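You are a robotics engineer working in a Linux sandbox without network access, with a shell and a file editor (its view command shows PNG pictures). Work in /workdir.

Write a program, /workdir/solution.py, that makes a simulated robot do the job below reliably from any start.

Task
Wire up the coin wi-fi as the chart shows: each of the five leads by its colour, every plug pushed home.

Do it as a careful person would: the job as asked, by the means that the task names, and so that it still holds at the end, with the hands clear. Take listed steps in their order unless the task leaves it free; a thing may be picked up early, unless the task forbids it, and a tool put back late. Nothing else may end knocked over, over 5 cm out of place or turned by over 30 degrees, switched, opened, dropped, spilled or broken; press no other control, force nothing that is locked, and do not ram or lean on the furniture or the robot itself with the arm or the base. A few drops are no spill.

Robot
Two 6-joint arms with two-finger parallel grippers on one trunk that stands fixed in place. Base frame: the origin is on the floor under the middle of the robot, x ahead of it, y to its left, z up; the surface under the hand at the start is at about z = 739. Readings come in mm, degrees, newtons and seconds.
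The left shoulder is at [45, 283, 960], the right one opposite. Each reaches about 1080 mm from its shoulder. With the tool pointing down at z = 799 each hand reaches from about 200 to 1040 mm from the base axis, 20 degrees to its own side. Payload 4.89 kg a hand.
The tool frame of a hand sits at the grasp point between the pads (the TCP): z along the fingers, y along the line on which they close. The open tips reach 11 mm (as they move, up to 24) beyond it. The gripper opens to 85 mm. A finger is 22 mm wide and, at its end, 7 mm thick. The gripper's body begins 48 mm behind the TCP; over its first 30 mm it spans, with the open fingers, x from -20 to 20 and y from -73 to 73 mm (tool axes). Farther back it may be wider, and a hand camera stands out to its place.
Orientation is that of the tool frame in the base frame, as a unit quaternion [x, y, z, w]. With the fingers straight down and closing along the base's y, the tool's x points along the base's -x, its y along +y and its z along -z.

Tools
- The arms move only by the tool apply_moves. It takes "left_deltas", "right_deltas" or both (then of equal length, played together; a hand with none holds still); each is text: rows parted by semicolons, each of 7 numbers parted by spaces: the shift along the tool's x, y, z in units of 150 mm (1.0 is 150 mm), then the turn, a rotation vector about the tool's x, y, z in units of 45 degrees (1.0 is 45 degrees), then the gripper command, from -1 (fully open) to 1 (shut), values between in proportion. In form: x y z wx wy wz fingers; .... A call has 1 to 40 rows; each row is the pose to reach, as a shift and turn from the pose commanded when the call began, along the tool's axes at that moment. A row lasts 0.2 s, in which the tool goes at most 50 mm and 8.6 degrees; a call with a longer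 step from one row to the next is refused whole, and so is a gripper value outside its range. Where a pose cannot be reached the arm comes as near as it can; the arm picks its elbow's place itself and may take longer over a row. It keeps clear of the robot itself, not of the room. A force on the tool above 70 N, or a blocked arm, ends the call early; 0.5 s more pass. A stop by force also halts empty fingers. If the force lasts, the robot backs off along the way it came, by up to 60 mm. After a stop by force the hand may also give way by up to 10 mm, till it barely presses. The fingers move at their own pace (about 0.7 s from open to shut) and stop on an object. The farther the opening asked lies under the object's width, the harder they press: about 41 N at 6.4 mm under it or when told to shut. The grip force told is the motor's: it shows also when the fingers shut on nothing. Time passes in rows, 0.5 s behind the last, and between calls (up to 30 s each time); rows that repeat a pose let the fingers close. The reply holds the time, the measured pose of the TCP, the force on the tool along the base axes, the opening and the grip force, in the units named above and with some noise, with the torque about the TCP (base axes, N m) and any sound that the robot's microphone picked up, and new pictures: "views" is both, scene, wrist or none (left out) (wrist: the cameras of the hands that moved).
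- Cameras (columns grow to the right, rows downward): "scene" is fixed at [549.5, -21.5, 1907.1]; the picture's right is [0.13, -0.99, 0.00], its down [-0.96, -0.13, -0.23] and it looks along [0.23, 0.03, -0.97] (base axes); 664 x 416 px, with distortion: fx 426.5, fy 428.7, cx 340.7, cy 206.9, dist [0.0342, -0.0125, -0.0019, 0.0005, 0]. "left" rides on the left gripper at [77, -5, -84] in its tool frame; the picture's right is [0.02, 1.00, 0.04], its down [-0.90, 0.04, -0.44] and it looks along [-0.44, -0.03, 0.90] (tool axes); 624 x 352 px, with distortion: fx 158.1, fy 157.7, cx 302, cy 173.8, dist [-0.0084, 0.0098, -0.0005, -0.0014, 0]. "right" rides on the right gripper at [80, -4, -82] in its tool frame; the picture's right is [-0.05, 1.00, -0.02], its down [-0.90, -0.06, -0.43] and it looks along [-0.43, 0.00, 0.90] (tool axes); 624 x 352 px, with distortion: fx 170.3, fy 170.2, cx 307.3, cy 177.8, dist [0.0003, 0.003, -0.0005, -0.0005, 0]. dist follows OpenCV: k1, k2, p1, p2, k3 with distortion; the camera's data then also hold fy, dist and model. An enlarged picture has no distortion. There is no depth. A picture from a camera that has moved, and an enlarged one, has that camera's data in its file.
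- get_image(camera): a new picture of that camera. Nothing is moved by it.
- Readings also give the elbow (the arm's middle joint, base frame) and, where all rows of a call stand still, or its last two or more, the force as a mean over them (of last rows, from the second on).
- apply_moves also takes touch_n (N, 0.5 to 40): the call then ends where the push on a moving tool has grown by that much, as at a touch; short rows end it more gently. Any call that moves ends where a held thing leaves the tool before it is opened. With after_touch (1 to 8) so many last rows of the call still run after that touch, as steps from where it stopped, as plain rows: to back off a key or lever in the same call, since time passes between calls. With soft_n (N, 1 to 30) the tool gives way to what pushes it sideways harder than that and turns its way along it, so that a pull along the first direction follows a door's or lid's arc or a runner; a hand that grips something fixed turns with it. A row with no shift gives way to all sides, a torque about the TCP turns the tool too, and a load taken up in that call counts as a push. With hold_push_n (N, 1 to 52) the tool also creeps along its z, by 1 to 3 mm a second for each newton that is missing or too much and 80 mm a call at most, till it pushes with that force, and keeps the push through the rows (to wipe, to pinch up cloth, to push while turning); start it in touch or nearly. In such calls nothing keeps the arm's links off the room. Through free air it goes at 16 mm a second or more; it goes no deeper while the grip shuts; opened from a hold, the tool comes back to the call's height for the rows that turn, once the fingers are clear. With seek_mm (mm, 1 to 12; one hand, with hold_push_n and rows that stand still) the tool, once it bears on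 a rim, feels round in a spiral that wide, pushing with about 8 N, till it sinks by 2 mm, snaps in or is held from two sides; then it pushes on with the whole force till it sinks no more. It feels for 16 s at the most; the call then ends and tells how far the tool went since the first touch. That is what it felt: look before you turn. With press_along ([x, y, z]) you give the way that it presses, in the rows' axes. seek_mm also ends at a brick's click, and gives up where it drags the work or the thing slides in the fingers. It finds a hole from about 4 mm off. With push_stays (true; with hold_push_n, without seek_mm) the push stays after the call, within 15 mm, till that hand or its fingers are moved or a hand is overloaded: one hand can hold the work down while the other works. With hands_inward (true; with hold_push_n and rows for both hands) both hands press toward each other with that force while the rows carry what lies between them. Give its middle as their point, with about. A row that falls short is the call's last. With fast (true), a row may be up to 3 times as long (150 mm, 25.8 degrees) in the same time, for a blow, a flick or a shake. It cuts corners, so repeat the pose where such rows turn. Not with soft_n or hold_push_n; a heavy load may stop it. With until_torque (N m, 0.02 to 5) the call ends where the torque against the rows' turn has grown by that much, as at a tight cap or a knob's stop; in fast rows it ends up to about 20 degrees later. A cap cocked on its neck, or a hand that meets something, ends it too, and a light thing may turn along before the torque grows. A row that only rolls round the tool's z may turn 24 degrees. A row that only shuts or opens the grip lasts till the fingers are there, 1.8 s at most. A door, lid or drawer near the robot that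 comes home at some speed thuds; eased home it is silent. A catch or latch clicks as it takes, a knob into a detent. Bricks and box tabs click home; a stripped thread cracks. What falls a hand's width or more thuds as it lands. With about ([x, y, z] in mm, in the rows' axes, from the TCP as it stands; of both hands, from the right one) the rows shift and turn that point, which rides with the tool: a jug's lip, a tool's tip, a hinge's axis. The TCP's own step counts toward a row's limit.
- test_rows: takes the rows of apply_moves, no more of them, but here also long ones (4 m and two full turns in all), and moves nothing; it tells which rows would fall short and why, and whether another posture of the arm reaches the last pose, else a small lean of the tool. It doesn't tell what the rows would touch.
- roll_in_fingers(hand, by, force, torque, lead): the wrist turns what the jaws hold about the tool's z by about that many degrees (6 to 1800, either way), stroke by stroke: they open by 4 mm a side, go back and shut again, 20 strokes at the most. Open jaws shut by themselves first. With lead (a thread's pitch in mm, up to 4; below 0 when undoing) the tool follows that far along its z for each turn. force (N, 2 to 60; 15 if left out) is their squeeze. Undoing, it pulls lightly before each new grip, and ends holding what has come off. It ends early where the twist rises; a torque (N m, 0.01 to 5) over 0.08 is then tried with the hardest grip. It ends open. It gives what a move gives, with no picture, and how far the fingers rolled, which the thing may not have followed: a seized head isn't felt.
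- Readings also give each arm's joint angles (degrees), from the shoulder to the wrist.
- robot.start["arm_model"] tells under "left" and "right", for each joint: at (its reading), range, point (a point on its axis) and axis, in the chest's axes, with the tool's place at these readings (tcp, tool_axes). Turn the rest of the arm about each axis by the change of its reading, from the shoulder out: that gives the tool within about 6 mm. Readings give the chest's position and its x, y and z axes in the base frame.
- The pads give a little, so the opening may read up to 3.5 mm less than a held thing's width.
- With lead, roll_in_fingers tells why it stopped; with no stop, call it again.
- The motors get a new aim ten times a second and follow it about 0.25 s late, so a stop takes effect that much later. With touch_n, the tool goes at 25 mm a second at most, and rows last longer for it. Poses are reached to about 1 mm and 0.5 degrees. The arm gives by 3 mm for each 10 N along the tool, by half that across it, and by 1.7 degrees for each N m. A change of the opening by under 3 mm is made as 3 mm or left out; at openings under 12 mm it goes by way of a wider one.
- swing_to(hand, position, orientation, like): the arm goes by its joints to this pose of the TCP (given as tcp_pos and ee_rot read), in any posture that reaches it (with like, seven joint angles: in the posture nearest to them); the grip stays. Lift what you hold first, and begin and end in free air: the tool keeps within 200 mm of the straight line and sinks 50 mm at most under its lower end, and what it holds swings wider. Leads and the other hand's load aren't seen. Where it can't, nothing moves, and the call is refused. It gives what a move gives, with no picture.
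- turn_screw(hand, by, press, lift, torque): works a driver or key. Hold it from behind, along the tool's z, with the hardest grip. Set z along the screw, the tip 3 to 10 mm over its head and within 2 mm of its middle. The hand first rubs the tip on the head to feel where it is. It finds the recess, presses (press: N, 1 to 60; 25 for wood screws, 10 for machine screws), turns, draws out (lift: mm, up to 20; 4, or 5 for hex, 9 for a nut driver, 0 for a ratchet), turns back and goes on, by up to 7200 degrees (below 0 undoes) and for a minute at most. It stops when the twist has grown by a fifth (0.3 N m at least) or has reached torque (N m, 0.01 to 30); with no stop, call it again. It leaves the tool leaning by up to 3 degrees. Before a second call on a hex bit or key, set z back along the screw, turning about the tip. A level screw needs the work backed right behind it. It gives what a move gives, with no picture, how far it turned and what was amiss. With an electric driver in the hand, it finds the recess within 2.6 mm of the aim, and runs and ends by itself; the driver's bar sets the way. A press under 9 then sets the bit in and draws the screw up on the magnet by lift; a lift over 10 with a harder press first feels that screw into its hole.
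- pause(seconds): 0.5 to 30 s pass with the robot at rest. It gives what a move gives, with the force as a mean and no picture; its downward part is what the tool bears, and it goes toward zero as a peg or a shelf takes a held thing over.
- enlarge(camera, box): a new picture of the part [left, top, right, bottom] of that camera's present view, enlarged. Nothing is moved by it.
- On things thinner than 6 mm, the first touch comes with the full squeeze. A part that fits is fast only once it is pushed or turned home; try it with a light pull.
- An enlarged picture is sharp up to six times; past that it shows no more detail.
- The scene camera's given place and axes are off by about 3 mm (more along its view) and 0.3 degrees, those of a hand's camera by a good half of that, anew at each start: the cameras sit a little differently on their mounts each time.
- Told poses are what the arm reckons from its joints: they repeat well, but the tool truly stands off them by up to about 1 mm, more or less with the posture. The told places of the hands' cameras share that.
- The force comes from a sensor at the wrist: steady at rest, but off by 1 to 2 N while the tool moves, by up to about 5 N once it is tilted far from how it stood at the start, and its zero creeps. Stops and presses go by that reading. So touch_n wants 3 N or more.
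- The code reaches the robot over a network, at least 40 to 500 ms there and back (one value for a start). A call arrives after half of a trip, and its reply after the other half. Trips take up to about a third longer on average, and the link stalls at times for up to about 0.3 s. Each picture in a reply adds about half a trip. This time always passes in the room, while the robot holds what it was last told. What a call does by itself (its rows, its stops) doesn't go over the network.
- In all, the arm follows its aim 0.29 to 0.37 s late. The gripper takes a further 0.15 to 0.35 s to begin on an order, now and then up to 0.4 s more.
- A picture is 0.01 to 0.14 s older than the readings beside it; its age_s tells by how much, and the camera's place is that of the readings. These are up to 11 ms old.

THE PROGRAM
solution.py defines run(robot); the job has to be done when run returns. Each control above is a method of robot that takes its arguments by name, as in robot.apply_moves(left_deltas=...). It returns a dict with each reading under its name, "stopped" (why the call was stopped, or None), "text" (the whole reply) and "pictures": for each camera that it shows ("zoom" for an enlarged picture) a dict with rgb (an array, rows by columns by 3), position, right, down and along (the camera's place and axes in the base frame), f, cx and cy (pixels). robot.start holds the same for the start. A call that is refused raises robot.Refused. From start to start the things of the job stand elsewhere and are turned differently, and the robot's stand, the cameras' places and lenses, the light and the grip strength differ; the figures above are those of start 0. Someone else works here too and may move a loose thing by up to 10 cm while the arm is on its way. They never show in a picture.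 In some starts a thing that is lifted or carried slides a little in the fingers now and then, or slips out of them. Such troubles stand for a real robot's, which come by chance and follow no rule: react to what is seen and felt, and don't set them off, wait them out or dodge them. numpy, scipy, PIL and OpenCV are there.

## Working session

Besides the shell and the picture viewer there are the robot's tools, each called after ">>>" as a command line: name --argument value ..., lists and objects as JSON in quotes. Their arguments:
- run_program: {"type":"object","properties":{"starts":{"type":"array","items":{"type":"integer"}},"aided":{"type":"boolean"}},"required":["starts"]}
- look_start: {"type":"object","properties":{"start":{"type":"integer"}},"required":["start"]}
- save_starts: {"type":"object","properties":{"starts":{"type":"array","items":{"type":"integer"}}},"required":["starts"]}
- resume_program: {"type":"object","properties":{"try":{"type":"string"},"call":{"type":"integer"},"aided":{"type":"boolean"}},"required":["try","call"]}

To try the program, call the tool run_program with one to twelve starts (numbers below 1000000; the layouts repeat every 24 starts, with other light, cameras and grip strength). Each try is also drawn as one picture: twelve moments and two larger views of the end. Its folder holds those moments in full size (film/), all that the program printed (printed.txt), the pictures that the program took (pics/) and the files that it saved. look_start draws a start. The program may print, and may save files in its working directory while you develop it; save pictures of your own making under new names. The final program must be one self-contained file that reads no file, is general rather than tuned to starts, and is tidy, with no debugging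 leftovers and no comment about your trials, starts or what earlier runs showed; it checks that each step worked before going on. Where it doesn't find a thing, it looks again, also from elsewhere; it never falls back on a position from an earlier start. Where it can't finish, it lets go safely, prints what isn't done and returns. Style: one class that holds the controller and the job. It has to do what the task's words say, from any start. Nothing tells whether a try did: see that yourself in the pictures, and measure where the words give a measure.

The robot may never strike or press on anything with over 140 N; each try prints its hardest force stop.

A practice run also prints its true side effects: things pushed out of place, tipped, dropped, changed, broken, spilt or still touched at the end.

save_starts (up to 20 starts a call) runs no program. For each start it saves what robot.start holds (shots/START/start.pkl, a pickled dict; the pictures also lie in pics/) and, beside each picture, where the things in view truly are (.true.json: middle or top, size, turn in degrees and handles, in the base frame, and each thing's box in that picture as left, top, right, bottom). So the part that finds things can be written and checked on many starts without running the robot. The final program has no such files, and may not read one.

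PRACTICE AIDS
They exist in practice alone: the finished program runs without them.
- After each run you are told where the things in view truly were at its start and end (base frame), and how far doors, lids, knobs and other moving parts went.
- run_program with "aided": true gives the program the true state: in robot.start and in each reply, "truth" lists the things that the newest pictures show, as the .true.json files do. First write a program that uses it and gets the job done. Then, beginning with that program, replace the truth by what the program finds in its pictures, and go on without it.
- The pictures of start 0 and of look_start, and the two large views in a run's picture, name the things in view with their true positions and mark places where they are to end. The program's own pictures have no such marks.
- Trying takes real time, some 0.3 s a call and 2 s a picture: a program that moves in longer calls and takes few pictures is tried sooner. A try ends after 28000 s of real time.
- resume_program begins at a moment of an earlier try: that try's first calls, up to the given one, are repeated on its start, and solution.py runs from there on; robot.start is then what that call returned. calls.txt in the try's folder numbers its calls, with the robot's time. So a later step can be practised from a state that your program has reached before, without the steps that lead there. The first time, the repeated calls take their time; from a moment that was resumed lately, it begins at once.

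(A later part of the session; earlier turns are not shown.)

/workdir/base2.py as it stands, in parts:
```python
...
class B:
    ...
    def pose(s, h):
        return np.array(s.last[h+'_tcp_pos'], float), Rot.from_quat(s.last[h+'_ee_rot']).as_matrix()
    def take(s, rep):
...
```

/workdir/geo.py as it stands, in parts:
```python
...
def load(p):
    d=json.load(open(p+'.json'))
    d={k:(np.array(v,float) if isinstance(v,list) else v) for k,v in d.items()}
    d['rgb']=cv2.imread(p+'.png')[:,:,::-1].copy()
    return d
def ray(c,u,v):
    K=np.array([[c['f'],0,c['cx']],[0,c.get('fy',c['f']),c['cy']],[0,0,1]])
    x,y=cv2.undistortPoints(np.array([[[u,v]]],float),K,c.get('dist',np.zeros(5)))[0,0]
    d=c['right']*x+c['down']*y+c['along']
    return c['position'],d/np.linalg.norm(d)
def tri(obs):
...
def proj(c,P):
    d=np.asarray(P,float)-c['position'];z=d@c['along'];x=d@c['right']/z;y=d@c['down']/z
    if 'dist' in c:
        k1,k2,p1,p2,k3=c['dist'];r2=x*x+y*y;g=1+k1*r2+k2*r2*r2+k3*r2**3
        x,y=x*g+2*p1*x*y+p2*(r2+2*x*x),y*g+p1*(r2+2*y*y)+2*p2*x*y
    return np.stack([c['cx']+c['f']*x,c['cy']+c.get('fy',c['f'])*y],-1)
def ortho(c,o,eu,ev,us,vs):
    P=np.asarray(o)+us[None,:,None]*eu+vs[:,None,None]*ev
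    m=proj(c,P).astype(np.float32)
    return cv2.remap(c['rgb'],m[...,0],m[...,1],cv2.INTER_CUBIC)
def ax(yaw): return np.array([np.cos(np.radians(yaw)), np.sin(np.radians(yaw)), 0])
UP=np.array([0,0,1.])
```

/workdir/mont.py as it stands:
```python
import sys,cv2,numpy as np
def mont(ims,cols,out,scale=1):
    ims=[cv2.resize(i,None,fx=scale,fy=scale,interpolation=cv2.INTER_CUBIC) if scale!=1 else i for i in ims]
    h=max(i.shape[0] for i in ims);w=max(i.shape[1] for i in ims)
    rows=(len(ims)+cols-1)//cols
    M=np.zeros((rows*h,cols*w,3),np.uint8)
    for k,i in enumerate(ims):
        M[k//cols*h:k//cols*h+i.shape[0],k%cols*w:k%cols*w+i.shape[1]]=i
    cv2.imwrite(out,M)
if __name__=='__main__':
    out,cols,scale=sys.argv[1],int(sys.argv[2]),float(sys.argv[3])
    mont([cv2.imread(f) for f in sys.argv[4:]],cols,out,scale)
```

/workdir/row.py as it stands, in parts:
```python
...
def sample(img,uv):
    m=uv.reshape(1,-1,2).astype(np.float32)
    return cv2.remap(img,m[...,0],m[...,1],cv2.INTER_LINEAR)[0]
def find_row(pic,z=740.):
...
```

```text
truly, at the start (base frame, mm): red lead middle [815.0, 36.0, 742.0]; red plug middle [951.0, 30.0, 745.0], turned -105.0 degrees; red plug middle [859.0, -37.0, 745.0], turned -92.0 degrees; yellow lead middle [622.0, -178.0, 742.0]; yellow plug middle [732.0, -159.0, 745.0], turned -105.0 degrees; yellow plug middle [714.0, -251.0, 745.0], turned -105.0 degrees; black lead middle [684.0, -334.0, 742.0]; black plug middle [814.0, -290.0, 745.0], turned -89.0 degrees; black plug middle [730.0, -455.0, 745.0], turned -137.0 degrees; orange lead middle [607.0, -453.0, 743.0]; orange plug middle [687.0, -375.0, 746.0], turned -88.0 degrees; orange plug middle [723.0, -530.0, 745.0], turned -97.0 degrees; green lead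 middle [538.0, -410.0, 743.0]; green plug middle [665.0, -440.0, 746.0], turned -125.0 degrees; green plug middle [551.0, -529.0, 745.0], turned -146.0 degrees
truly, at the end (base frame, mm): red lead middle [815.0, 36.0, 742.0]; red plug middle [951.0, 30.0, 745.0], turned -105.0 degrees; red plug middle [859.0, -37.0, 745.0], turned -92.0 degrees; yellow lead middle [622.0, -178.0, 742.0]; yellow plug middle [732.0, -159.0, 745.0], turned -105.0 degrees; yellow plug middle [714.0, -251.0, 745.0], turned -105.0 degrees; black lead middle [684.0, -334.0, 742.0]; black plug middle [814.0, -290.0, 745.0], turned -89.0 degrees; black plug middle [730.0, -455.0, 745.0], turned -137.0 degrees; orange lead middle [607.0, -453.0, 743.0]; orange plug middle [687.0, -375.0, 746.0], turned -88.0 degrees; orange plug middle [723.0, -530.0, 745.0], turned -97.0 degrees; green lead middle [538.0, -410.0, 743.0]; green plug middle [665.0, -440.0, 746.0], turned -125.0 degrees; green plug middle [551.0, -529.0, 745.0], turned -146.0 degrees
left to [ 350  450 1050] err [ 0.2 -0.2 -0.1] [ 0.23 -0.23  0.  ] F [0.2, -0.4, 0.2] w 85.2 None None t 3.2
right to [ 350 -450 1050] err [ 0.8  0.3 -0.1] [-0.11 -0.11  0.  ] F [0.1, -0.7, 0.9] w 85.2 None None t 3.2
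[ 813.15045853 -388.30650119  -13.32816159] 0.950485348701477
right to [ 615.9 -543.4  945.8] err [ 0.3  0.6 -0.6] [ 0.14  0.04 -0.05] F [-0.8, -0.5, 0.0] w 85.2 None None t 8.0
right to [ 729.9 -454.4  946.8] err [0.2 0.9 0.1] [ 0.14  0.04 -0.05] F [-0.4, -1.2, 0.7] w 85.2 None None t 10.4
right to [ 751.9 -389.4  946.8] err [-0.   0.4  0.1] [ 0.13 -0.08 -0.07] F [-0.7, -0.6, 0.5] w 85.2 None None t 12.5
right to [ 794.9 -469.4  945.8] err [ 0.2 -0.4  0.3] [ 0.14  0.04 -0.05] F [-0.8, -0.3, 0.3] w 85.2 None None t 14.7
right to [ 670.4 -513.8  870. ] err [ 0.  -0.  -0.3] [-0.1   0.13  0.1 ] F [0.7, -0.6, 0.5] w 85.2 None None t 17.3
right to [ 706.1 -362.9  870. ] err [ 0.2 -0.2 -0.9] [-0.11  0.24 -0.02] F [0.6, -1.2, 0.1] w 85.2 None None t 19.8
right to [ 350 -450 1050] err [-0.7  0.2 -0.1] [ 0.   -0.23  0.23] F [0.0, -0.7, 0.7] w 85.2 None None t 23.3
left to [1013.4   22.1  950.7] err [-156.5  100.3   23. ] [ 0.11 -2.59 -3.21] F [0.1, 0.3, -0.5] w 85.2 None None t 27.3
left to [921.4 -44.9 950.7] err [-152.8   95.9   19.4] [ 0.11 -2.59 -3.21] F [0.2, 0.4, -0.5] w 85.2 None None t 29.6
left to [ 794.4 -166.9  950.7] err [-146.2   89.    15.1] [ 0.11 -2.59 -3.21] F [0.4, 0.5, -0.3] w 85.2 None None t 32.0
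left to [ 776.4 -258.9  950.7] err [-141.2   88.2   14.4] [ 0.11 -2.59 -3.21] F [0.3, 1.0, -0.5] w 85.2 None None t 34.3
left to [783.3 -37.  870. ] err [-150.    87.9   13.2] [-1.59 -2.62 -2.56] F [0.0, -1.3, 0.7] w 85.2 None None t 37.1
left to [ 746.5 -192.7  870. ] err [-141.2   86.3   12.6] [-1.69 -2.5  -2.54] F [0.5, -0.8, -0.3] w 85.2 None None t 39.6
left to [ 350  450 1050] err [-82.4 -77.5 -45.7] [ 1.03 -8.6   0.  ] F [0.1, -0.6, -0.5] w 85.2 None None t 43.9

start 44: the program ran to its end; ended at 38 s after 31 calls; force stops 0; side effects: none; picture: runs/007_start44/film.png
truly, at the start (base frame, mm): red lead middle [643.0, 311.0, 741.0]; red plug middle [730.0, 325.0, 744.0], turned -120.0 degrees; red plug middle [750.0, 244.0, 744.0], turned -104.0 degrees; yellow lead middle [645.0, 80.0, 741.0]; yellow plug middle [757.0, 124.0, 744.0], turned -118.0 degrees; yellow plug middle [731.0, 10.0, 744.0], turned -82.0 degrees; black lead middle [720.0, -109.0, 741.0]; black plug middle [799.0, -62.0, 744.0], turned -91.0 degrees; black plug middle [843.0, -124.0, 744.0], turned -80.0 degrees; orange lead middle [741.0, -128.0, 744.0]; orange plug middle [830.0, -52.0, 745.0], turned -94.0 degrees; orange plug middle [850.0, -169.0, 744.0], turned -72.0 degrees; green lead middle [805.0, -381.0, 741.0]; green plug middle [850.0, -273.0, 744.0], turned -53.0 degrees; green plug middle [935.0, -383.0, 744.0], turned -71.0 degrees
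truly, at the end (base frame, mm): red lead middle [643.0, 311.0, 741.0]; red plug middle [730.0, 325.0, 744.0], turned -120.0 degrees; red plug middle [750.0, 244.0, 744.0], turned -104.0 degrees; yellow lead middle [645.0, 80.0, 741.0]; yellow plug middle [757.0, 124.0, 744.0], turned -118.0 degrees; yellow plug middle [731.0, 10.0, 744.0], turned -82.0 degrees; black lead middle [720.0, -109.0, 741.0]; black plug middle [799.0, -62.0, 744.0], turned -91.0 degrees; black plug middle [843.0, -124.0, 744.0], turned -80.0 degrees; orange lead middle [741.0, -128.0, 744.0]; orange plug middle [830.0, -52.0, 745.0], turned -94.0 degrees; orange plug middle [850.0, -169.0, 744.0], turned -72.0 degrees; green lead middle [805.0, -381.0, 741.0]; green plug middle [850.0, -273.0, 744.0], turned -53.0 degrees; green plug middle [935.0, -383.0, 744.0], turned -71.0 degrees
left to [ 350  450 1050] err [ 0.3 -0.1 -0.7] [ 0.11 -0.11 -0.11] F [0.3, -0.3, 0.4] w 85.3 None None t 2.4
right to [ 350 -450 1050] err [-0.3  0.1  0.1] [ 0.   -0.23  0.  ] F [0.3, 0.1, 0.0] w 85.3 None None t 2.4
[ 899.34028849 -107.69727428    8.14655602] 0.9232228994369507
right to [ 994.1 -379.   948.7] err [-84.9  -9.8  12.9] [-0.1  -1.6   0.89] F [0.0, -0.2, 0.3] w 85.3 None None t 7.7
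right to [ 909.1 -165.   948.7] err [-81.7  -8.   11.6] [-0.1  -1.6   0.89] F [0.4, -0.6, 0.5] w 85.3 None None t 10.5
right to [858.1 -58.  948.7] err [-79.2  -7.4  10.2] [ 0.02 -1.71  0.9 ] F [0.2, -0.6, 0.3] w 85.3 None None t 12.3
right to [ 902.1 -120.   948.7] err [-80.9  -7.9  11.2] [-0.1  -1.6   0.89] F [0.2, -0.5, 0.5] w 85.3 None None t 13.9
right to [ 812.4 -276.7  870. ] err [-81.5  -6.5   8.5] [ 0.68 -1.52  0.8 ] F [0.2, 0.6, -0.7] w 85.3 None None t 16.1
right to [ 790.5 -123.3  870. ] err [-79.3  -6.    8.1] [ 0.79 -1.38  0.79] F [0.4, 0.6, -0.9] w 85.3 None None t 18.0
right to [ 350 -450 1050] err [-67.5  18.3 -11.2] [-0.23 -2.86  0.8 ] F [0.1, 0.3, -0.2] w 85.3 None None t 21.6
left to [795.5 337.1 943.8] err [ 0.4  0.1 -0.6] [-0.03 -0.11  0.2 ] F [0.7, -0.1, 0.0] w 85.3 None None t 24.8
left to [815.5 256.1 943.8] err [-0.5 -0.9 -0.4] [-0.02 -0.22  0.2 ] F [0.8, 0.1, 0.5] w 85.3 None None t 26.4
left to [822.5 136.1 943.8] err [ 0.3 -0.6 -0.5] [-0.02 -0.22  0.2 ] F [0.9, 0.1, 0.3] w 85.3 None None t 28.4
left to [796.5  22.1 943.8] err [-0.1 -0.5  0.2] [-0.02 -0.22  0.2 ] F [0.7, -0.4, 0.3] w 85.3 None None t 30.3
left to [743.  208.3 870. ] err [ 0.2 -0.2  0.1] [0.19 0.   0.12] F [-0.8, -0.6, 0.0] w 85.3 None None t 32.6
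left to [765.7  49.9 870. ] err [ 0.1 -0.6 -0.7] [0.16 0.   0.01] F [-0.7, -0.1, 0.1] w 85.3 None None t 34.6
left to [ 350  450 1050] err [ 0.5 -0.4 -0.4] [ 0.11 -0.34  0.  ] F [-0.2, 0.0, 0.2] w 85.3 None None t 38.4

start 45: the program ran to its end; ended at 34 s after 31 calls; force stops 0; side effects: none; picture: runs/007_start45/film.png
truly, at the start (base frame, mm): red lead middle [652.0, 228.0, 745.0]; red plug middle [722.0, 311.0, 748.0], turned -77.0 degrees; red plug middle [778.0, 186.0, 748.0], turned -90.0 degrees; yellow lead middle [634.0, 56.0, 747.0]; yellow plug middle [689.0, 164.0, 748.0], turned -57.0 degrees; yellow plug middle [756.0, 53.0, 749.0], turned -63.0 degrees; black lead middle [728.0, 52.0, 747.0]; black plug middle [808.0, 139.0, 748.0], turned -110.0 degrees; black plug middle [822.0, -42.0, 748.0], turned -140.0 degrees; orange lead middle [690.0, -156.0, 746.0]; orange plug middle [794.0, -75.0, 748.0], turned -78.0 degrees; orange plug middle [783.0, -232.0, 748.0], turned -86.0 degrees; green lead middle [690.0, -271.0, 745.0]; green plug middle [801.0, -194.0, 748.0], turned -80.0 degrees; green plug middle [781.0, -328.0, 748.0], turned -77.0 degrees
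truly, at the end (base frame, mm): red lead middle [652.0, 228.0, 745.0]; red plug middle [722.0, 311.0, 748.0], turned -77.0 degrees; red plug middle [778.0, 186.0, 748.0], turned -90.0 degrees; yellow lead middle [634.0, 56.0, 747.0]; yellow plug middle [689.0, 164.0, 748.0], turned -57.0 degrees; yellow plug middle [756.0, 53.0, 749.0], turned -63.0 degrees; black lead middle [728.0, 52.0, 747.0]; black plug middle [808.0, 139.0, 748.0], turned -110.0 degrees; black plug middle [822.0, -42.0, 748.0], turned -140.0 degrees; orange lead middle [690.0, -156.0, 746.0]; orange plug middle [794.0, -75.0, 748.0], turned -78.0 degrees; orange plug middle [783.0, -232.0, 748.0], turned -86.0 degrees; green lead middle [690.0, -271.0, 745.0]; green plug middle [801.0, -194.0, 748.0], turned -80.0 degrees; green plug middle [781.0, -328.0, 748.0], turned -77.0 degrees
left to [ 350  450 1050] err [-0.1 -0.3  0.3] [ 0.11 -0.23  0.  ] F [0.4, -0.3, -0.1] w 85.1 None None t 2.3
right to [ 350 -450 1050] err [ 0.1  0.4 -0.2] [-0.23 -0.23  0.  ] F [0.3, -0.4, 1.1] w 85.1 None None t 2.3
[855.06193259 -69.57706306  -6.25227997] 0.9526249170303345
right to [ 839.1 -337.4  953.6] err [-0.1  0.3 -0.1] [ 0.21 -0.02 -0.14] F [1.1, -0.2, 0.3] w 85.1 None None t 6.2
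right to [ 859.1 -203.4  953.6] err [-0.4  0.2 -0.3] [ 0.22  0.1  -0.13] F [0.8, 0.0, 0.1] w 85.1 None None t 8.0
right to [880.1 -51.4 953.6] err [-14.7 -95.3  -1.2] [-0.03 -0.35 -0.16] F [0.5, 0.4, 0.3] w 85.1 None None t 9.3
right to [852.1 -84.4 953.6] err [-14.7 -96.   -0.9] [-0.16 -0.45 -0.05] F [0.9, 0.5, 0.8] w 85.1 None None t 10.7
right to [ 728.8 -211.7  870. ] err [-14.5 -95.3  -1.9] [-0.22 -0.22  0.03] F [0.4, 0.2, 1.5] w 85.1 None None t 12.7
right to [745.7 -57.6 870. ] err [-14.4 -95.   -2.1] [-0.07  0.02  0.1 ] F [-0.1, -0.4, 0.4] w 85.1 None None t 14.6
right to [ 350 -450 1050] err [-15.7 -95.3  -4.7] [-0.23 -0.57  0.  ] F [1.1, 0.1, 0.5] w 85.1 None None t 18.3
left to [781.9 301.6 950.8] err [-0.1 -0.2 -0.2] [ 0.09 -0.01 -0.03] F [0.3, 0.4, -0.7] w 85.1 None None t 21.4
left to [837.9 176.6 950.8] err [-0.4 -0.6  0.1] [ 0.08 -0.01  0.08] F [0.4, 0.1, -0.9] w 85.1 None None t 23.2
left to [748.9 154.6 950.8] err [-0.6 -0.2  0.1] [ 0.08 -0.12 -0.03] F [0.2, 0.1, -0.6] w 85.1 None None t 24.7
left to [867.9 129.6 950.8] err [-10.6   2.5   0. ] [ 0.19 -0.24 -0.02] F [0.3, 0.0, -0.9] w 85.1 None None t 26.4
left to [782.2 275.4 870. ] err [-10.5   1.8  -0.1] [ 0.16 -0.35  0.18] F [0.6, -0.6, 0.9] w 85.1 None None t 28.7
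left to [764.8 116.4 870. ] err [-10.9   1.9  -0.4] [ 0.06 -0.23  0.2 ] F [1.0, -0.2, 1.2] w 85.1 None None t 30.4
left to [ 350  450 1050] err [-11.1   1.8  -2. ] [ 0.34 -0.46 -0.23] F [0.2, 0.1, -0.2] w 85.1 None None t 33.8
```

```bash
cd /workdir; ls runs; cut -c1-160 runs/*start25/printed.txt
```

```text
003_start0
004_start0
005_start0
006_start0
007_start25
007_start27
007_start29
007_start30
007_start31
007_start32
007_start34
007_start38
007_start40
007_start42
007_start44
007_start45
left to [ 350  450 1050] err [-0.3  0.2 -0.5] [ 0.11 -0.23  0.  ] F [0.1, -0.2, -0.1] w 85.2 None None t 2.3
right to [ 350 -450 1050] err [-0.7  0.8 -0.6] [-0.23 -0.23  0.  ] F [0.1, 0.1, -0.1] w 85.2 None None t 2.3
[870.0560668   61.01697292  11.60621616] 0.9585604667663574
right to [ 790.4 -230.5  953.9] err [-0.3  0.5 -0.2] [ 0.02  0.15 -0.15] F [-0.1, -0.1, -0.7] w 85.2 None None t 7.0
right to [854.4 -24.5 953.9] err [-18.4 -56.8   0.1] [ 0.06 -0.3  -0.03] F [0.5, 0.2, -0.5] w 85.2 None None t 9.3
right to [835.4  68.5 953.9] err [  -6.6 -130.5   -1.5] [ 0.07 -0.42 -0.03] F [0.4, -0.2, -0.8] w 85.2 None None t 10.5
right to [816.4  42.5 953.9] err [  -6.4 -130.9   -1.1] [ 0.07 -0.42 -0.03] F [0.3, 0.2, -0.5] w 85.2 None None t 12.1
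right to [ 793.5 -112.9  870. ] err [  -4.9 -130.    -2. ] [-0.11 -0.56 -0.14] F [0.4, 0.7, 0.1] w 85.2 None None t 14.3
right to [762.3  38.9 870. ] err [  -5.7 -129.8   -1.6] [ 0.03 -0.55 -0.06] F [0.6, 0.3, 0.1] w 85.2 None None t 16.4
right to [ 350 -450 1050] err [  -7.5 -130.6   -8.4] [-0.34 -0.8  -0.11] F [0.5, 0.3, 0.0] w 85.2 None None t 20.4
left to [762.2 521.3 957.2] err [0.1 0.3 0.5] [ 0.13  0.05 -0.02] F [0.0, 0.4, 0.5] w 85.2 None None t 23.3
left to [737.2 417.3 957.2] err [-0.1 -0.   0.6] [ 0.13  0.05 -0.02] F [0.4, 0.8, -0.1] w 85.2 None None t 25.4
left to [831.2 342.3 957.2] err [ 0.1 -0.3  0.4] [ 0.13  0.05 -0.02] F [-0.1, 0.7, 0.5] w 85.2 None None t 27.5
left to [825.2 242.3 957.2] err [ 0.3 -0.   0.2] [ 0.15 -0.07 -0.02] F [0.2, 0.6, 0.1] w 85.2 None None t 29.3
left to [694.9 367.  870. ] err [-0.4  0.8  0.5] [ 0.13 -0.18  0.05] F [0.0, -0.8, -0.1] w 85.2 None None t 31.9
left to [727.1 210.3 870. ] err [ 0.2 -0.1  0.2] [-0.12 -0.09 -0.01] F [0.0, -0.3, -0.1] w 85.2 None None t 33.9
left to [ 350  450 1050] err [0.2 0.3 0.2] [ 0.   -0.34 -0.11] F [0.1, -0.3, 0.2] w 85.2 None None t 37.1
```

```bash
cd /workdir; cat > t1.py <<'E'
import pickle,glob,cv2,numpy as np
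from mont import mont
ims=[]
for f in sorted(glob.glob('runs/007_*/log.pkl')):
    d=pickle.load(open(f,'rb'))
    t=[e for e in d['log'] if e['tag']=='tile']
    ims.append(t[1]['pic']['rgb'][:,:,::-1].copy()); cv2.putText(ims[-1],f[9:16],(5,20),0,0.7,(255,255,255))
mont(ims,3,'v/a.png',0.9)
E
python3 t1.py
```

```text
(no output)
```

View /workdir/v/a.png

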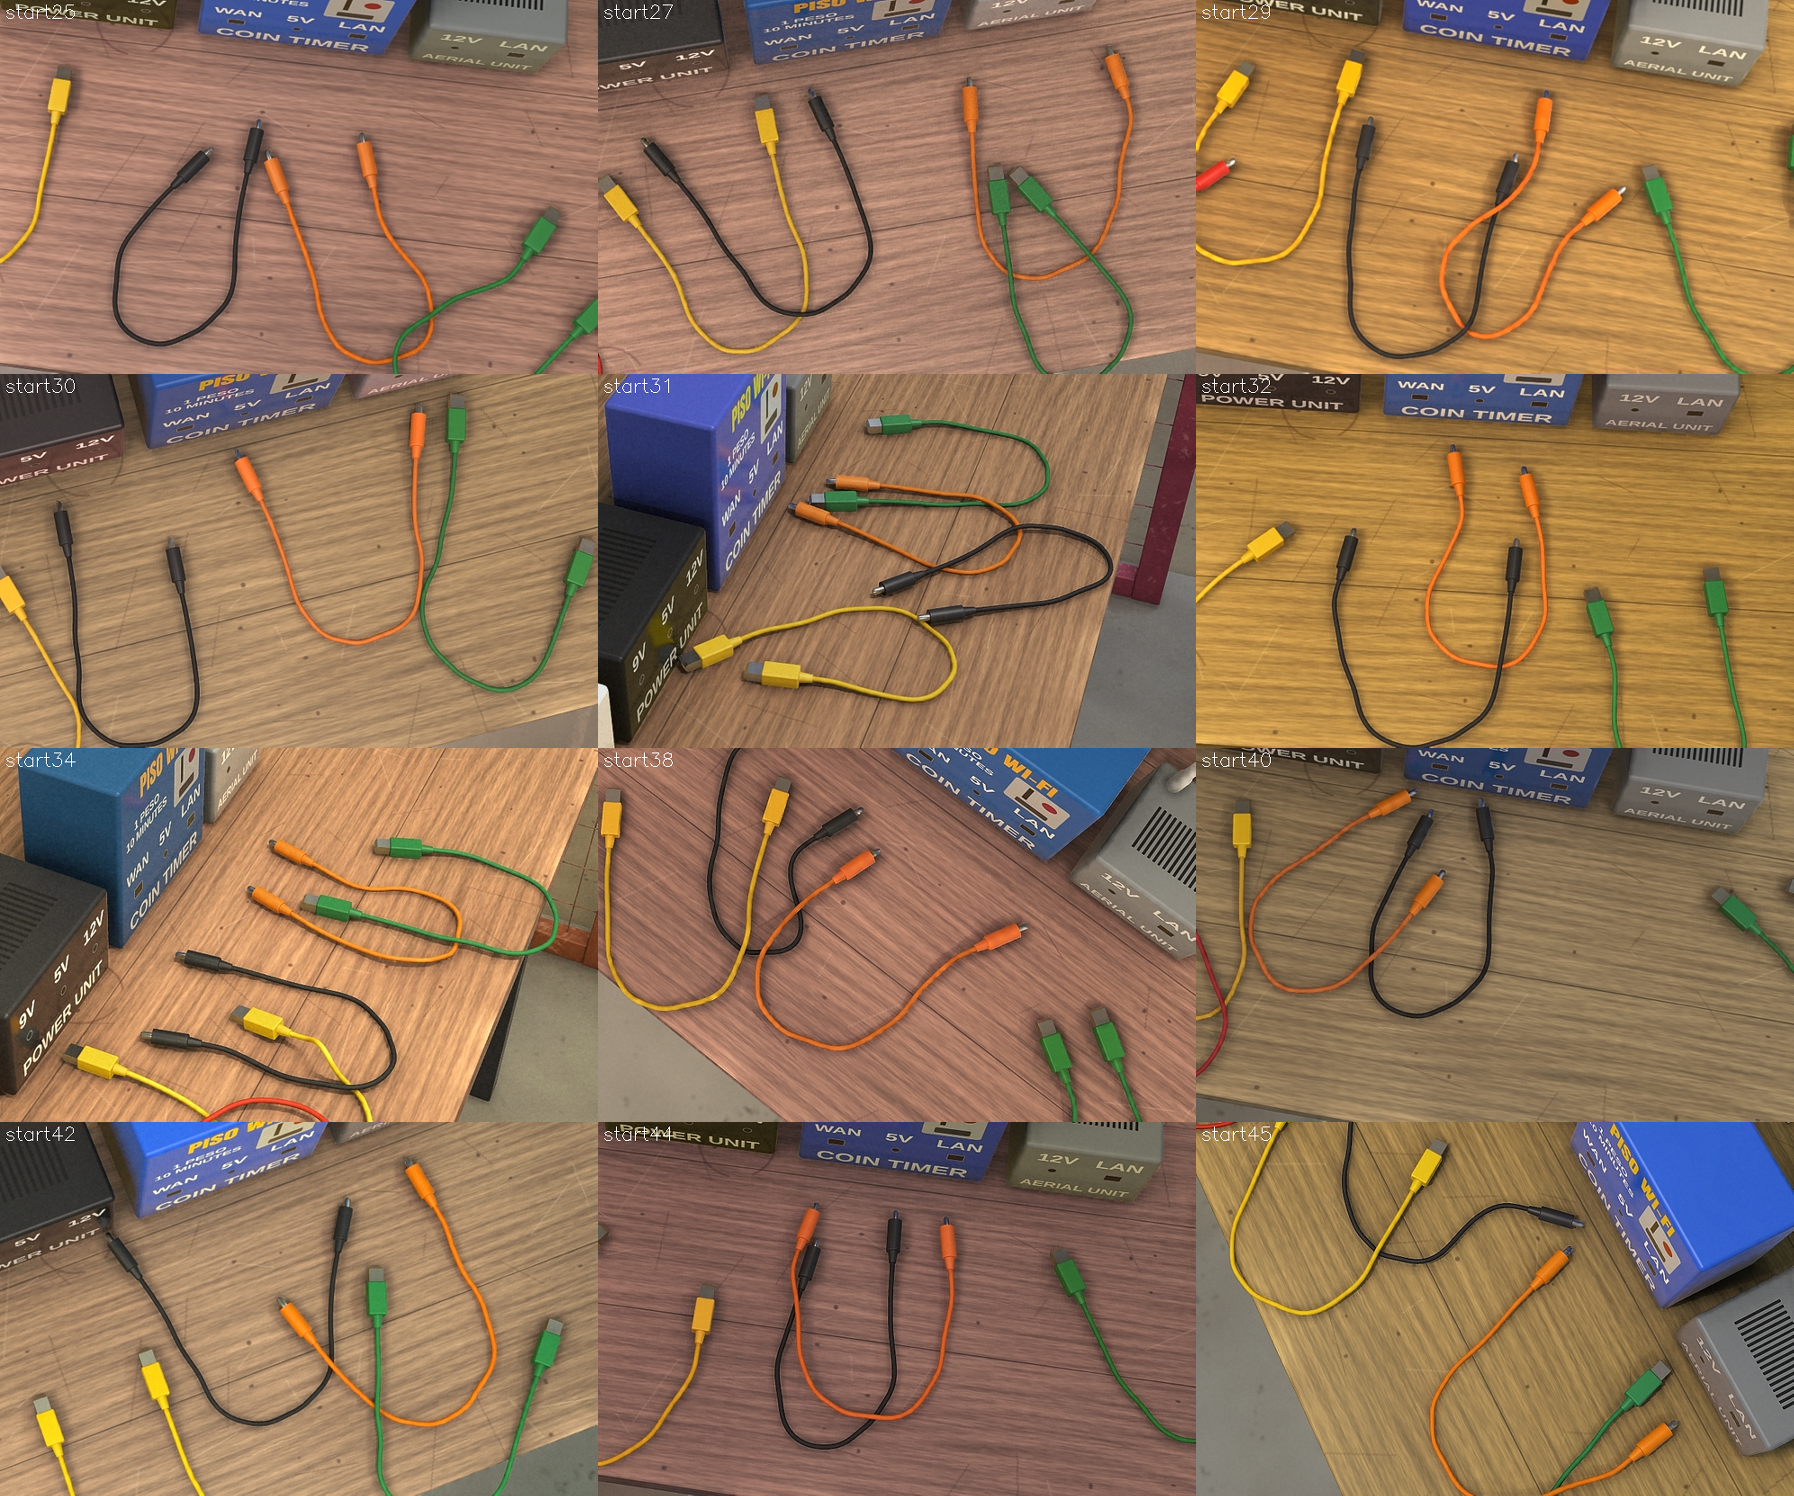

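>>> save_starts --starts '[100,101,102,103,104,105,106,107,108,109,110,111,112,113,114,115,116,117,118,119]'

```text
shots/100: start.pkl, pics/000_scene.true.json, pics/000_right.true.json, pics/000_left.true.json
shots/101: start.pkl, pics/000_scene.true.json, pics/000_right.true.json, pics/000_left.true.json
shots/102: start.pkl, pics/000_scene.true.json, pics/000_right.true.json, pics/000_left.true.json
shots/103: start.pkl, pics/000_scene.true.json, pics/000_right.true.json, pics/000_left.true.json
shots/104: start.pkl, pics/000_scene.true.json, pics/000_right.true.json, pics/000_left.true.json
shots/105: start.pkl, pics/000_scene.true.json, pics/000_right.true.json, pics/000_left.true.json
shots/106: start.pkl, pics/000_scene.true.json, pics/000_right.true.json, pics/000_left.true.json
shots/107: start.pkl, pics/000_scene.true.json, pics/000_right.true.json, pics/000_left.true.json
shots/108: start.pkl, pics/000_scene.true.json, pics/000_right.true.json, pics/000_left.true.json
shots/109: start.pkl, pics/000_scene.true.json, pics/000_right.true.json, pics/000_left.true.json
shots/110: start.pkl, pics/000_scene.true.json, pics/000_right.true.json, pics/000_left.true.json
shots/111: start.pkl, pics/000_scene.true.json, pics/000_right.true.json, pics/000_left.true.json
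shots/112: start.pkl, pics/000_scene.true.json, pics/000_right.true.json, pics/000_left.true.json
shots/113: start.pkl, pics/000_scene.true.json, pics/000_right.true.json, pics/000_left.true.json
shots/114: start.pkl, pics/000_scene.true.json, pics/000_right.true.json, pics/000_left.true.json
shots/115: start.pkl, pics/000_scene.true.json, pics/000_right.true.json, pics/000_left.true.json
shots/116: start.pkl, pics/000_scene.true.json, pics/000_right.true.json, pics/000_left.true.json
shots/117: start.pkl, pics/000_scene.true.json, pics/000_right.true.json, pics/000_left.true.json
shots/118: start.pkl, pics/000_scene.true.json, pics/000_right.true.json, pics/000_left.true.json
shots/119: start.pkl, pics/000_scene.true.json, pics/000_right.true.json, pics/000_left.true.json
```

```bash
cd /workdir; cat > t2.py <<'E'
import pickle,glob,cv2,numpy as np,json,colorsys
from geo import *
from row import find_row,sample
def hsv(c):
    h,s,v=colorsys.rgb_to_hsv(*(np.array(c)/255));h*=360
    return f"{h-360 if h>300 else h:4.0f} {s*100:2.0f} {v*255:3.0f}"
print('start | table | white | red | orange | yellow | green | black')
for i in list(range(24))+list(range(100,120)):
    pic=pickle.load(open(f'shots/{i}/start.pkl','rb'))['pictures']['scene']
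    q,s=find_row(pic)
    T=[t for t in json.load(open(f'shots/{i}/pics/000_scene.true.json'))['things'] if 'plug' in t['name']]
    n=ax(q[2]);l=np.cross(UP,n);o=np.r_[q[:2],740]
    X,Y=np.meshgrid(np.linspace(-200,-20,20),np.linspace(-200,400,40))
    tab=np.median(sample(pic['rgb'],proj(pic,o+X[...,None]*n+Y[...,None]*l)),0)
    wh=np.median(sample(pic['rgb'],proj(pic,np.array([o+12*n+y*l+85*UP for y in range(290,380,5)]))),0)
    out=[]
    for c in ('red','orange','yellow','green','black'):
        cs=[]
        for t in T:
            if t['name'].startswith(c):
                b=t['box'];p=pic['rgb'][max(b[1]-2,0):b[3]+3,max(b[0]-2,0):b[2]+3].reshape(-1,3).astype(float)
                if c=='black': k=p.sum(1)
                else:
                    H={'red':0,'orange':25,'yellow':50,'green':135}[c];d=np.array(colorsys.hsv_to_rgb(H/360,1,1));d-=d.mean();k=-(p@d)
                cs.append(p[np.argsort(k)[:10]])
        out.append(hsv(np.median(np.vstack(cs),0)) if cs else '-')
    print(f'{i:3d} {s:.2f}',hsv(tab),'|',hsv(wh),'|',' | '.join(out))
E
python3 t2.py
```

```text
start | table | white | red | orange | yellow | green | black
  0 0.93   18 36 178 |   30 12 254 |    7 71 215 |   28 76 254 |   52 73 255 |  138 51 126 |    7 27  66
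  1 0.96   22 55 192 |   57 14 254 |   -2 72 194 |   20 73 255 |   39 82 254 |  119 49 125 |   18 60  55
  2 0.89   20 40 161 |   42  4 222 |    1 68 186 |   24 76 218 |   46 77 243 |  134 56 116 |   12 41  38
  3 0.86   15 53 175 |   30 21 234 |    4 70 184 |   22 77 201 |   40 79 222 |  122 46 112 |    9 37  56
  4 0.91   46 36 130 |   71  9 250 |    4 64 190 |   26 74 229 |   49 76 243 |  131 56 128 |   51 29  36
  5 0.94   37 62 197 |   56 16 255 |    8 70 200 |   27 78 223 |   46 84 226 |  122 55 121 |   34 48  56
  6 0.81   41 58 148 |   29 23 254 |    8 72 167 |   23 79 192 |   41 78 224 |  122 49 100 |   35 50  36
  7 0.89   44 55 131 |   42 19 209 |    7 74 178 |   25 81 219 |   45 88 222 |  126 57 102 |   40 69  35
  8 0.84   49 33 148 |  162 17 200 |   11 69 141 |   35 74 178 |   62 78 188 |  144 65 115 |  111 14  46
  9 0.86   21 48 131 |   46 18 223 |   -4 63 162 |   19 68 198 |   41 74 219 |  121 49 100 |   19 45  38
 10 0.94   43 49 190 |  147  7 227 |   12 73 218 |   33 78 218 |   59 69 219 |  129 54 148 |   44 40  62
 11 0.82   41 52 160 |   48  6 228 |    9 74 208 |   28 79 235 |   49 76 238 |  132 53 136 |   39 59  39Traceback (most recent call last):
  File "/workdir/t2.py", line 21, in <module>
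    b=t['box'];p=pic['rgb'][max(b[1]-2,0):b[3]+3,max(b[0]-2,0):b[2]+3].reshape(-1,3).astype(float)
      ~^^^^^^^
KeyError: 'box'
```

```bash
cd /workdir; sed -i "s/if t\['name'\].startswith(c):/if t['name'].startswith(c) and 'box' in t:/" t2.py; python3 t2.py | tail -32
```

```text
 12 0.89   38 51 152 |   39 15 196 |    2 66 188 |   24 74 242 |   44 80 250 |  128 53 141 |   36 38  39
 13 0.90   23 38 151 |   13 12 176 |   -1 67 153 |   20 72 188 |   41 79 208 |  130 47 113 |   16 31  49
 14 0.93   31 62 182 |   55 18 248 |   15 77 182 |   27 78 210 |   45 78 236 |  134 45  97 |   29 61  56
 15 0.87   34 54 153 |   24 18 204 |   10 72 172 |   26 77 204 |   45 77 234 |  131 47 100 |   32 47  48
 16 0.90   38 71 150 |   56  7 231 |    8 78 201 |   26 83 227 |   46 85 232 |  126 55 106 |   37 56  50
 17 0.90   36 67 158 |   42 20 228 |    9 78 166 |   26 84 204 |   43 90 205 |  124 50 109 |   35 62  48
 18 0.89   40 52 145 |   38 10 212 |    0 67 180 |   22 69 228 |   43 74 244 |  126 50 121 |   36 37  47
 19 0.92   48 46 138 |   76  9 251 |    5 67 168 |   26 72 187 |   49 77 218 |  134 57 121 |   51 28  49
 20 0.95   45 64 146 |   57  4 254 |    5 70 210 |   26 81 230 |   49 86 254 |  126 63 117 |   45 56  36
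 21 0.87   26 58 130 |   31 21 210 |   -2 67 148 |   17 67 187 |   37 73 204 |  118 47  92 |   17 43  41
 22 0.91   21 44 172 |   23 20 218 |   -1 65 206 |   19 75 208 |   39 80 235 |  123 51  90 |   16 37  44
 23 0.93   23 36 153 |   44 15 240 |    5 65 152 |   24 68 204 |   44 76 215 |  129 50 112 |   21 26  54
100 0.89   27 46 125 |   33 21 218 |   -3 72 160 |   19 79 206 |   39 87 210 |  122 59 100 |   20 33  46
101 0.90   35 66 188 |   40 23 204 |    9 76 206 |   28 84 226 |   48 87 229 |  125 56 112 |   32 50  54
102 0.94   43 55 157 |   70  6 211 |    5 73 188 |   26 81 182 |   48 90 217 |  134 63 106 |   47 63  38
103 0.94   22 47 177 |   57  9 255 |    2 66 188 |   23 73 224 |   44 77 236 |  124 51 120 |   23 55  48
104 0.90   22 44 170 |   31 25 223 |   -1 67 168 |   19 71 230 |   38 79 240 |  114 50 126 |   21 50  49
105 0.95   42 64 189 |   51 15 252 |    6 73 202 |   25 80 238 |   46 84 255 |  122 57 138 |   38 55  60
106 0.87   30 40 161 |   75 15 219 |    6 70 190 |   28 79 242 |   49 87 242 |  129 59 145 |   29 25  53
107 0.91   38 48 169 |   54 18 236 |    8 75 194 |   27 83 230 |   47 87 238 |  131 57 129 |   37 49  40
108 0.90   25 45 207 |   27 17 236 |    3 72 243 |   25 78 255 |   48 82 255 |  124 52 142 |   15 34  60
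109 0.96   32 57 207 |   62 10 255 |   14 82 203 |   31 87 244 |   52 88 255 |  132 60 139 |   35 48  62
110 0.90   35 59 137 |   54 20 234 |    5 71 168 |   25 75 229 |   45 83 228 |  126 55 131 |   35 62  37
111 0.78   36 47 213 |   22  7 254 |    6 71 235 |   28 82 254 |   57 76 255 |  132 55 166 |   29 48  51
112 0.95   43 47 159 |   87  8 226 |    2 69 213 |   27 74 239 |   50 78 238 |  129 59 135 |   41 38  55
113 0.81   25 38 172 |   74  9 235 |    3 72 200 |   26 72 229 |   48 84 236 |  128 49 118 |   29 38  44
114 0.86   23 41 192 |    9 13 234 |    4 67 192 |   23 65 238 |   42 66 253 |  122 42 118 |   20 40  52
115 0.85   43 61 135 |   46  5 214 |    3 70 182 |   25 79 220 |   46 90 227 |  135 58 124 |   41 67  33
116 0.86   27 52 208 |   51  5 255 |   11 71 222 |   27 86 241 |   47 81 255 |  137 61 122 |   16 49  41
117 0.88   48 59 142 |   54 17 173 |    6 73 152 |   25 76 197 |   44 85 198 |  128 58 112 |   48 56  39
118 0.90   39 58 203 |  150  0 255 |    6 68 244 |   26 77 254 |   53 77 255 |  125 52 130 |   37 43  68
119 0.92   36 64 126 |   39 19 237 |    7 70 174 |   25 80 192 |   43 84 209 |  126 49  98 |   35 83  32
```

```bash
cd /workdir; cat > t3.py <<'E'
import pickle,glob,cv2,numpy as np
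from mont import mont
from geo import *
ims=[]
def hist(pix):
    p=pix.astype(np.float32)+8
    u=np.log(p[:,0]/p[:,1]);v=np.log(np.sqrt(p[:,0]*p[:,1])/p[:,2])
    x=np.clip((u+1.2)*110,0,329).astype(int);y=np.clip((2.4-v)*110,0,299).astype(int)
    H=np.zeros((300,330));np.add.at(H,(y,x),1);C=np.zeros((300,330,3));np.add.at(C,(y,x),pix)
    im=C/np.maximum(H,1)[...,None];a=np.clip(np.log1p(H)/3.5,0,1)[...,None]
    im=(im*a+255*(1-a)).astype(np.uint8)[:,:,::-1].copy()
    for k in (-1,0,1): cv2.line(im,(int((k+1.2)*110),0),(int((k+1.2)*110),299),(200,200,200))
    for k in (0,1,2): cv2.line(im,(0,int((2.4-k)*110)),(329,int((2.4-k)*110)),(200,200,200))
    return im
for f in sorted(glob.glob('runs/007_*/log.pkl'))[:9]:
    d=pickle.load(open(f,'rb'));q=d['q'];n=ax(q[2]);l=np.cross(UP,n);o=np.r_[q[:2],745]
    px=[]
    for e in d['log']:
        if e['tag']=='tile':
            im=ortho(e['pic'],o,l,n,np.arange(520,-330,-1.),np.arange(-25,-260,-1.)).reshape(-1,3);px.append(im[im.sum(1)>0])
    ims.append(hist(np.vstack(px)));cv2.putText(ims[-1],f[9:16],(5,20),0,0.6,(0,0,0))
    t=[e for e in d['log'] if e['tag']=='top']
    ims.append(hist(np.vstack([e['pic']['rgb'][:250].reshape(-1,3) for e in t[4:]])))
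mont(ims,6,'v/a.png',0.9)
ims=[]
for f in sorted(glob.glob('runs/007_*/log.pkl'))[:12:2]:
    d=pickle.load(open(f,'rb'))
    t=[e for e in d['log'] if e['tag']=='top']+[e for e in d['log'] if e['tag']=='face']
    ims+=[t[k]['pic']['rgb'][:,:,::-1] for k in (1,6,8,11)]
    print({h:np.round(v['position'],0).tolist() for h,v in {}.items()},end='')
mont(ims,4,'v/b.png',0.65)
from scipy.spatial.transform import Rotation as Rot
A=[]
for i in list(range(24))+list(range(100,120)):
    d=pickle.load(open(f'shots/{i}/start.pkl','rb'))
    for h in('left','right'):
        R=Rot.from_quat(d[h+'_ee_rot']).as_matrix();c=d['pictures'][h];A.append(np.r_[R.T@(c['position']-d[h+'_tcp_pos']),R.T@c['along'],(R.T@c['right'])[0],c['f'],c['rgb'].shape[:2]])
A=np.array(A);np.set_printoptions(suppress=True,precision=2);print(A.min(0),A.mean(0),A.max(0),sep='\n')
A=np.array([np.r_[c['position'],c['f'],c['rgb'].shape[:2]] for c in [pickle.load(open(f'shots/{i}/start.pkl','rb'))['pictures']['scene'] for i in list(range(24))+list(range(100,120))]]);print(A.min(0),A.max(0)); print(A[A[:,2]<1700])
E
python3 t3.py
```

```text
{}{}{}{}{}{}[ 72.6   -6.6  -87.4   -0.51  -0.07   0.86  -0.12 147.2  352.   624.  ]
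[ 78.3   -0.69 -83.9   -0.43   0.01   0.9    0.   188.16 352.   624.  ]
[ 84.61   5.5  -79.9   -0.35   0.07   0.93   0.12 322.3  352.   624.  ]
[ 353.  -803.2 1428.1  366.9  416.   664. ] [ 650.   733.9 2193.7  571.3  416.   664. ]
[[ 474.  -762.  1468.7  434.5  416.   664. ]
 [ 646.   733.9 1515.2  403.2  416.   664. ]
 [ 650.  -803.2 1428.1  435.9  416.   664. ]]
```

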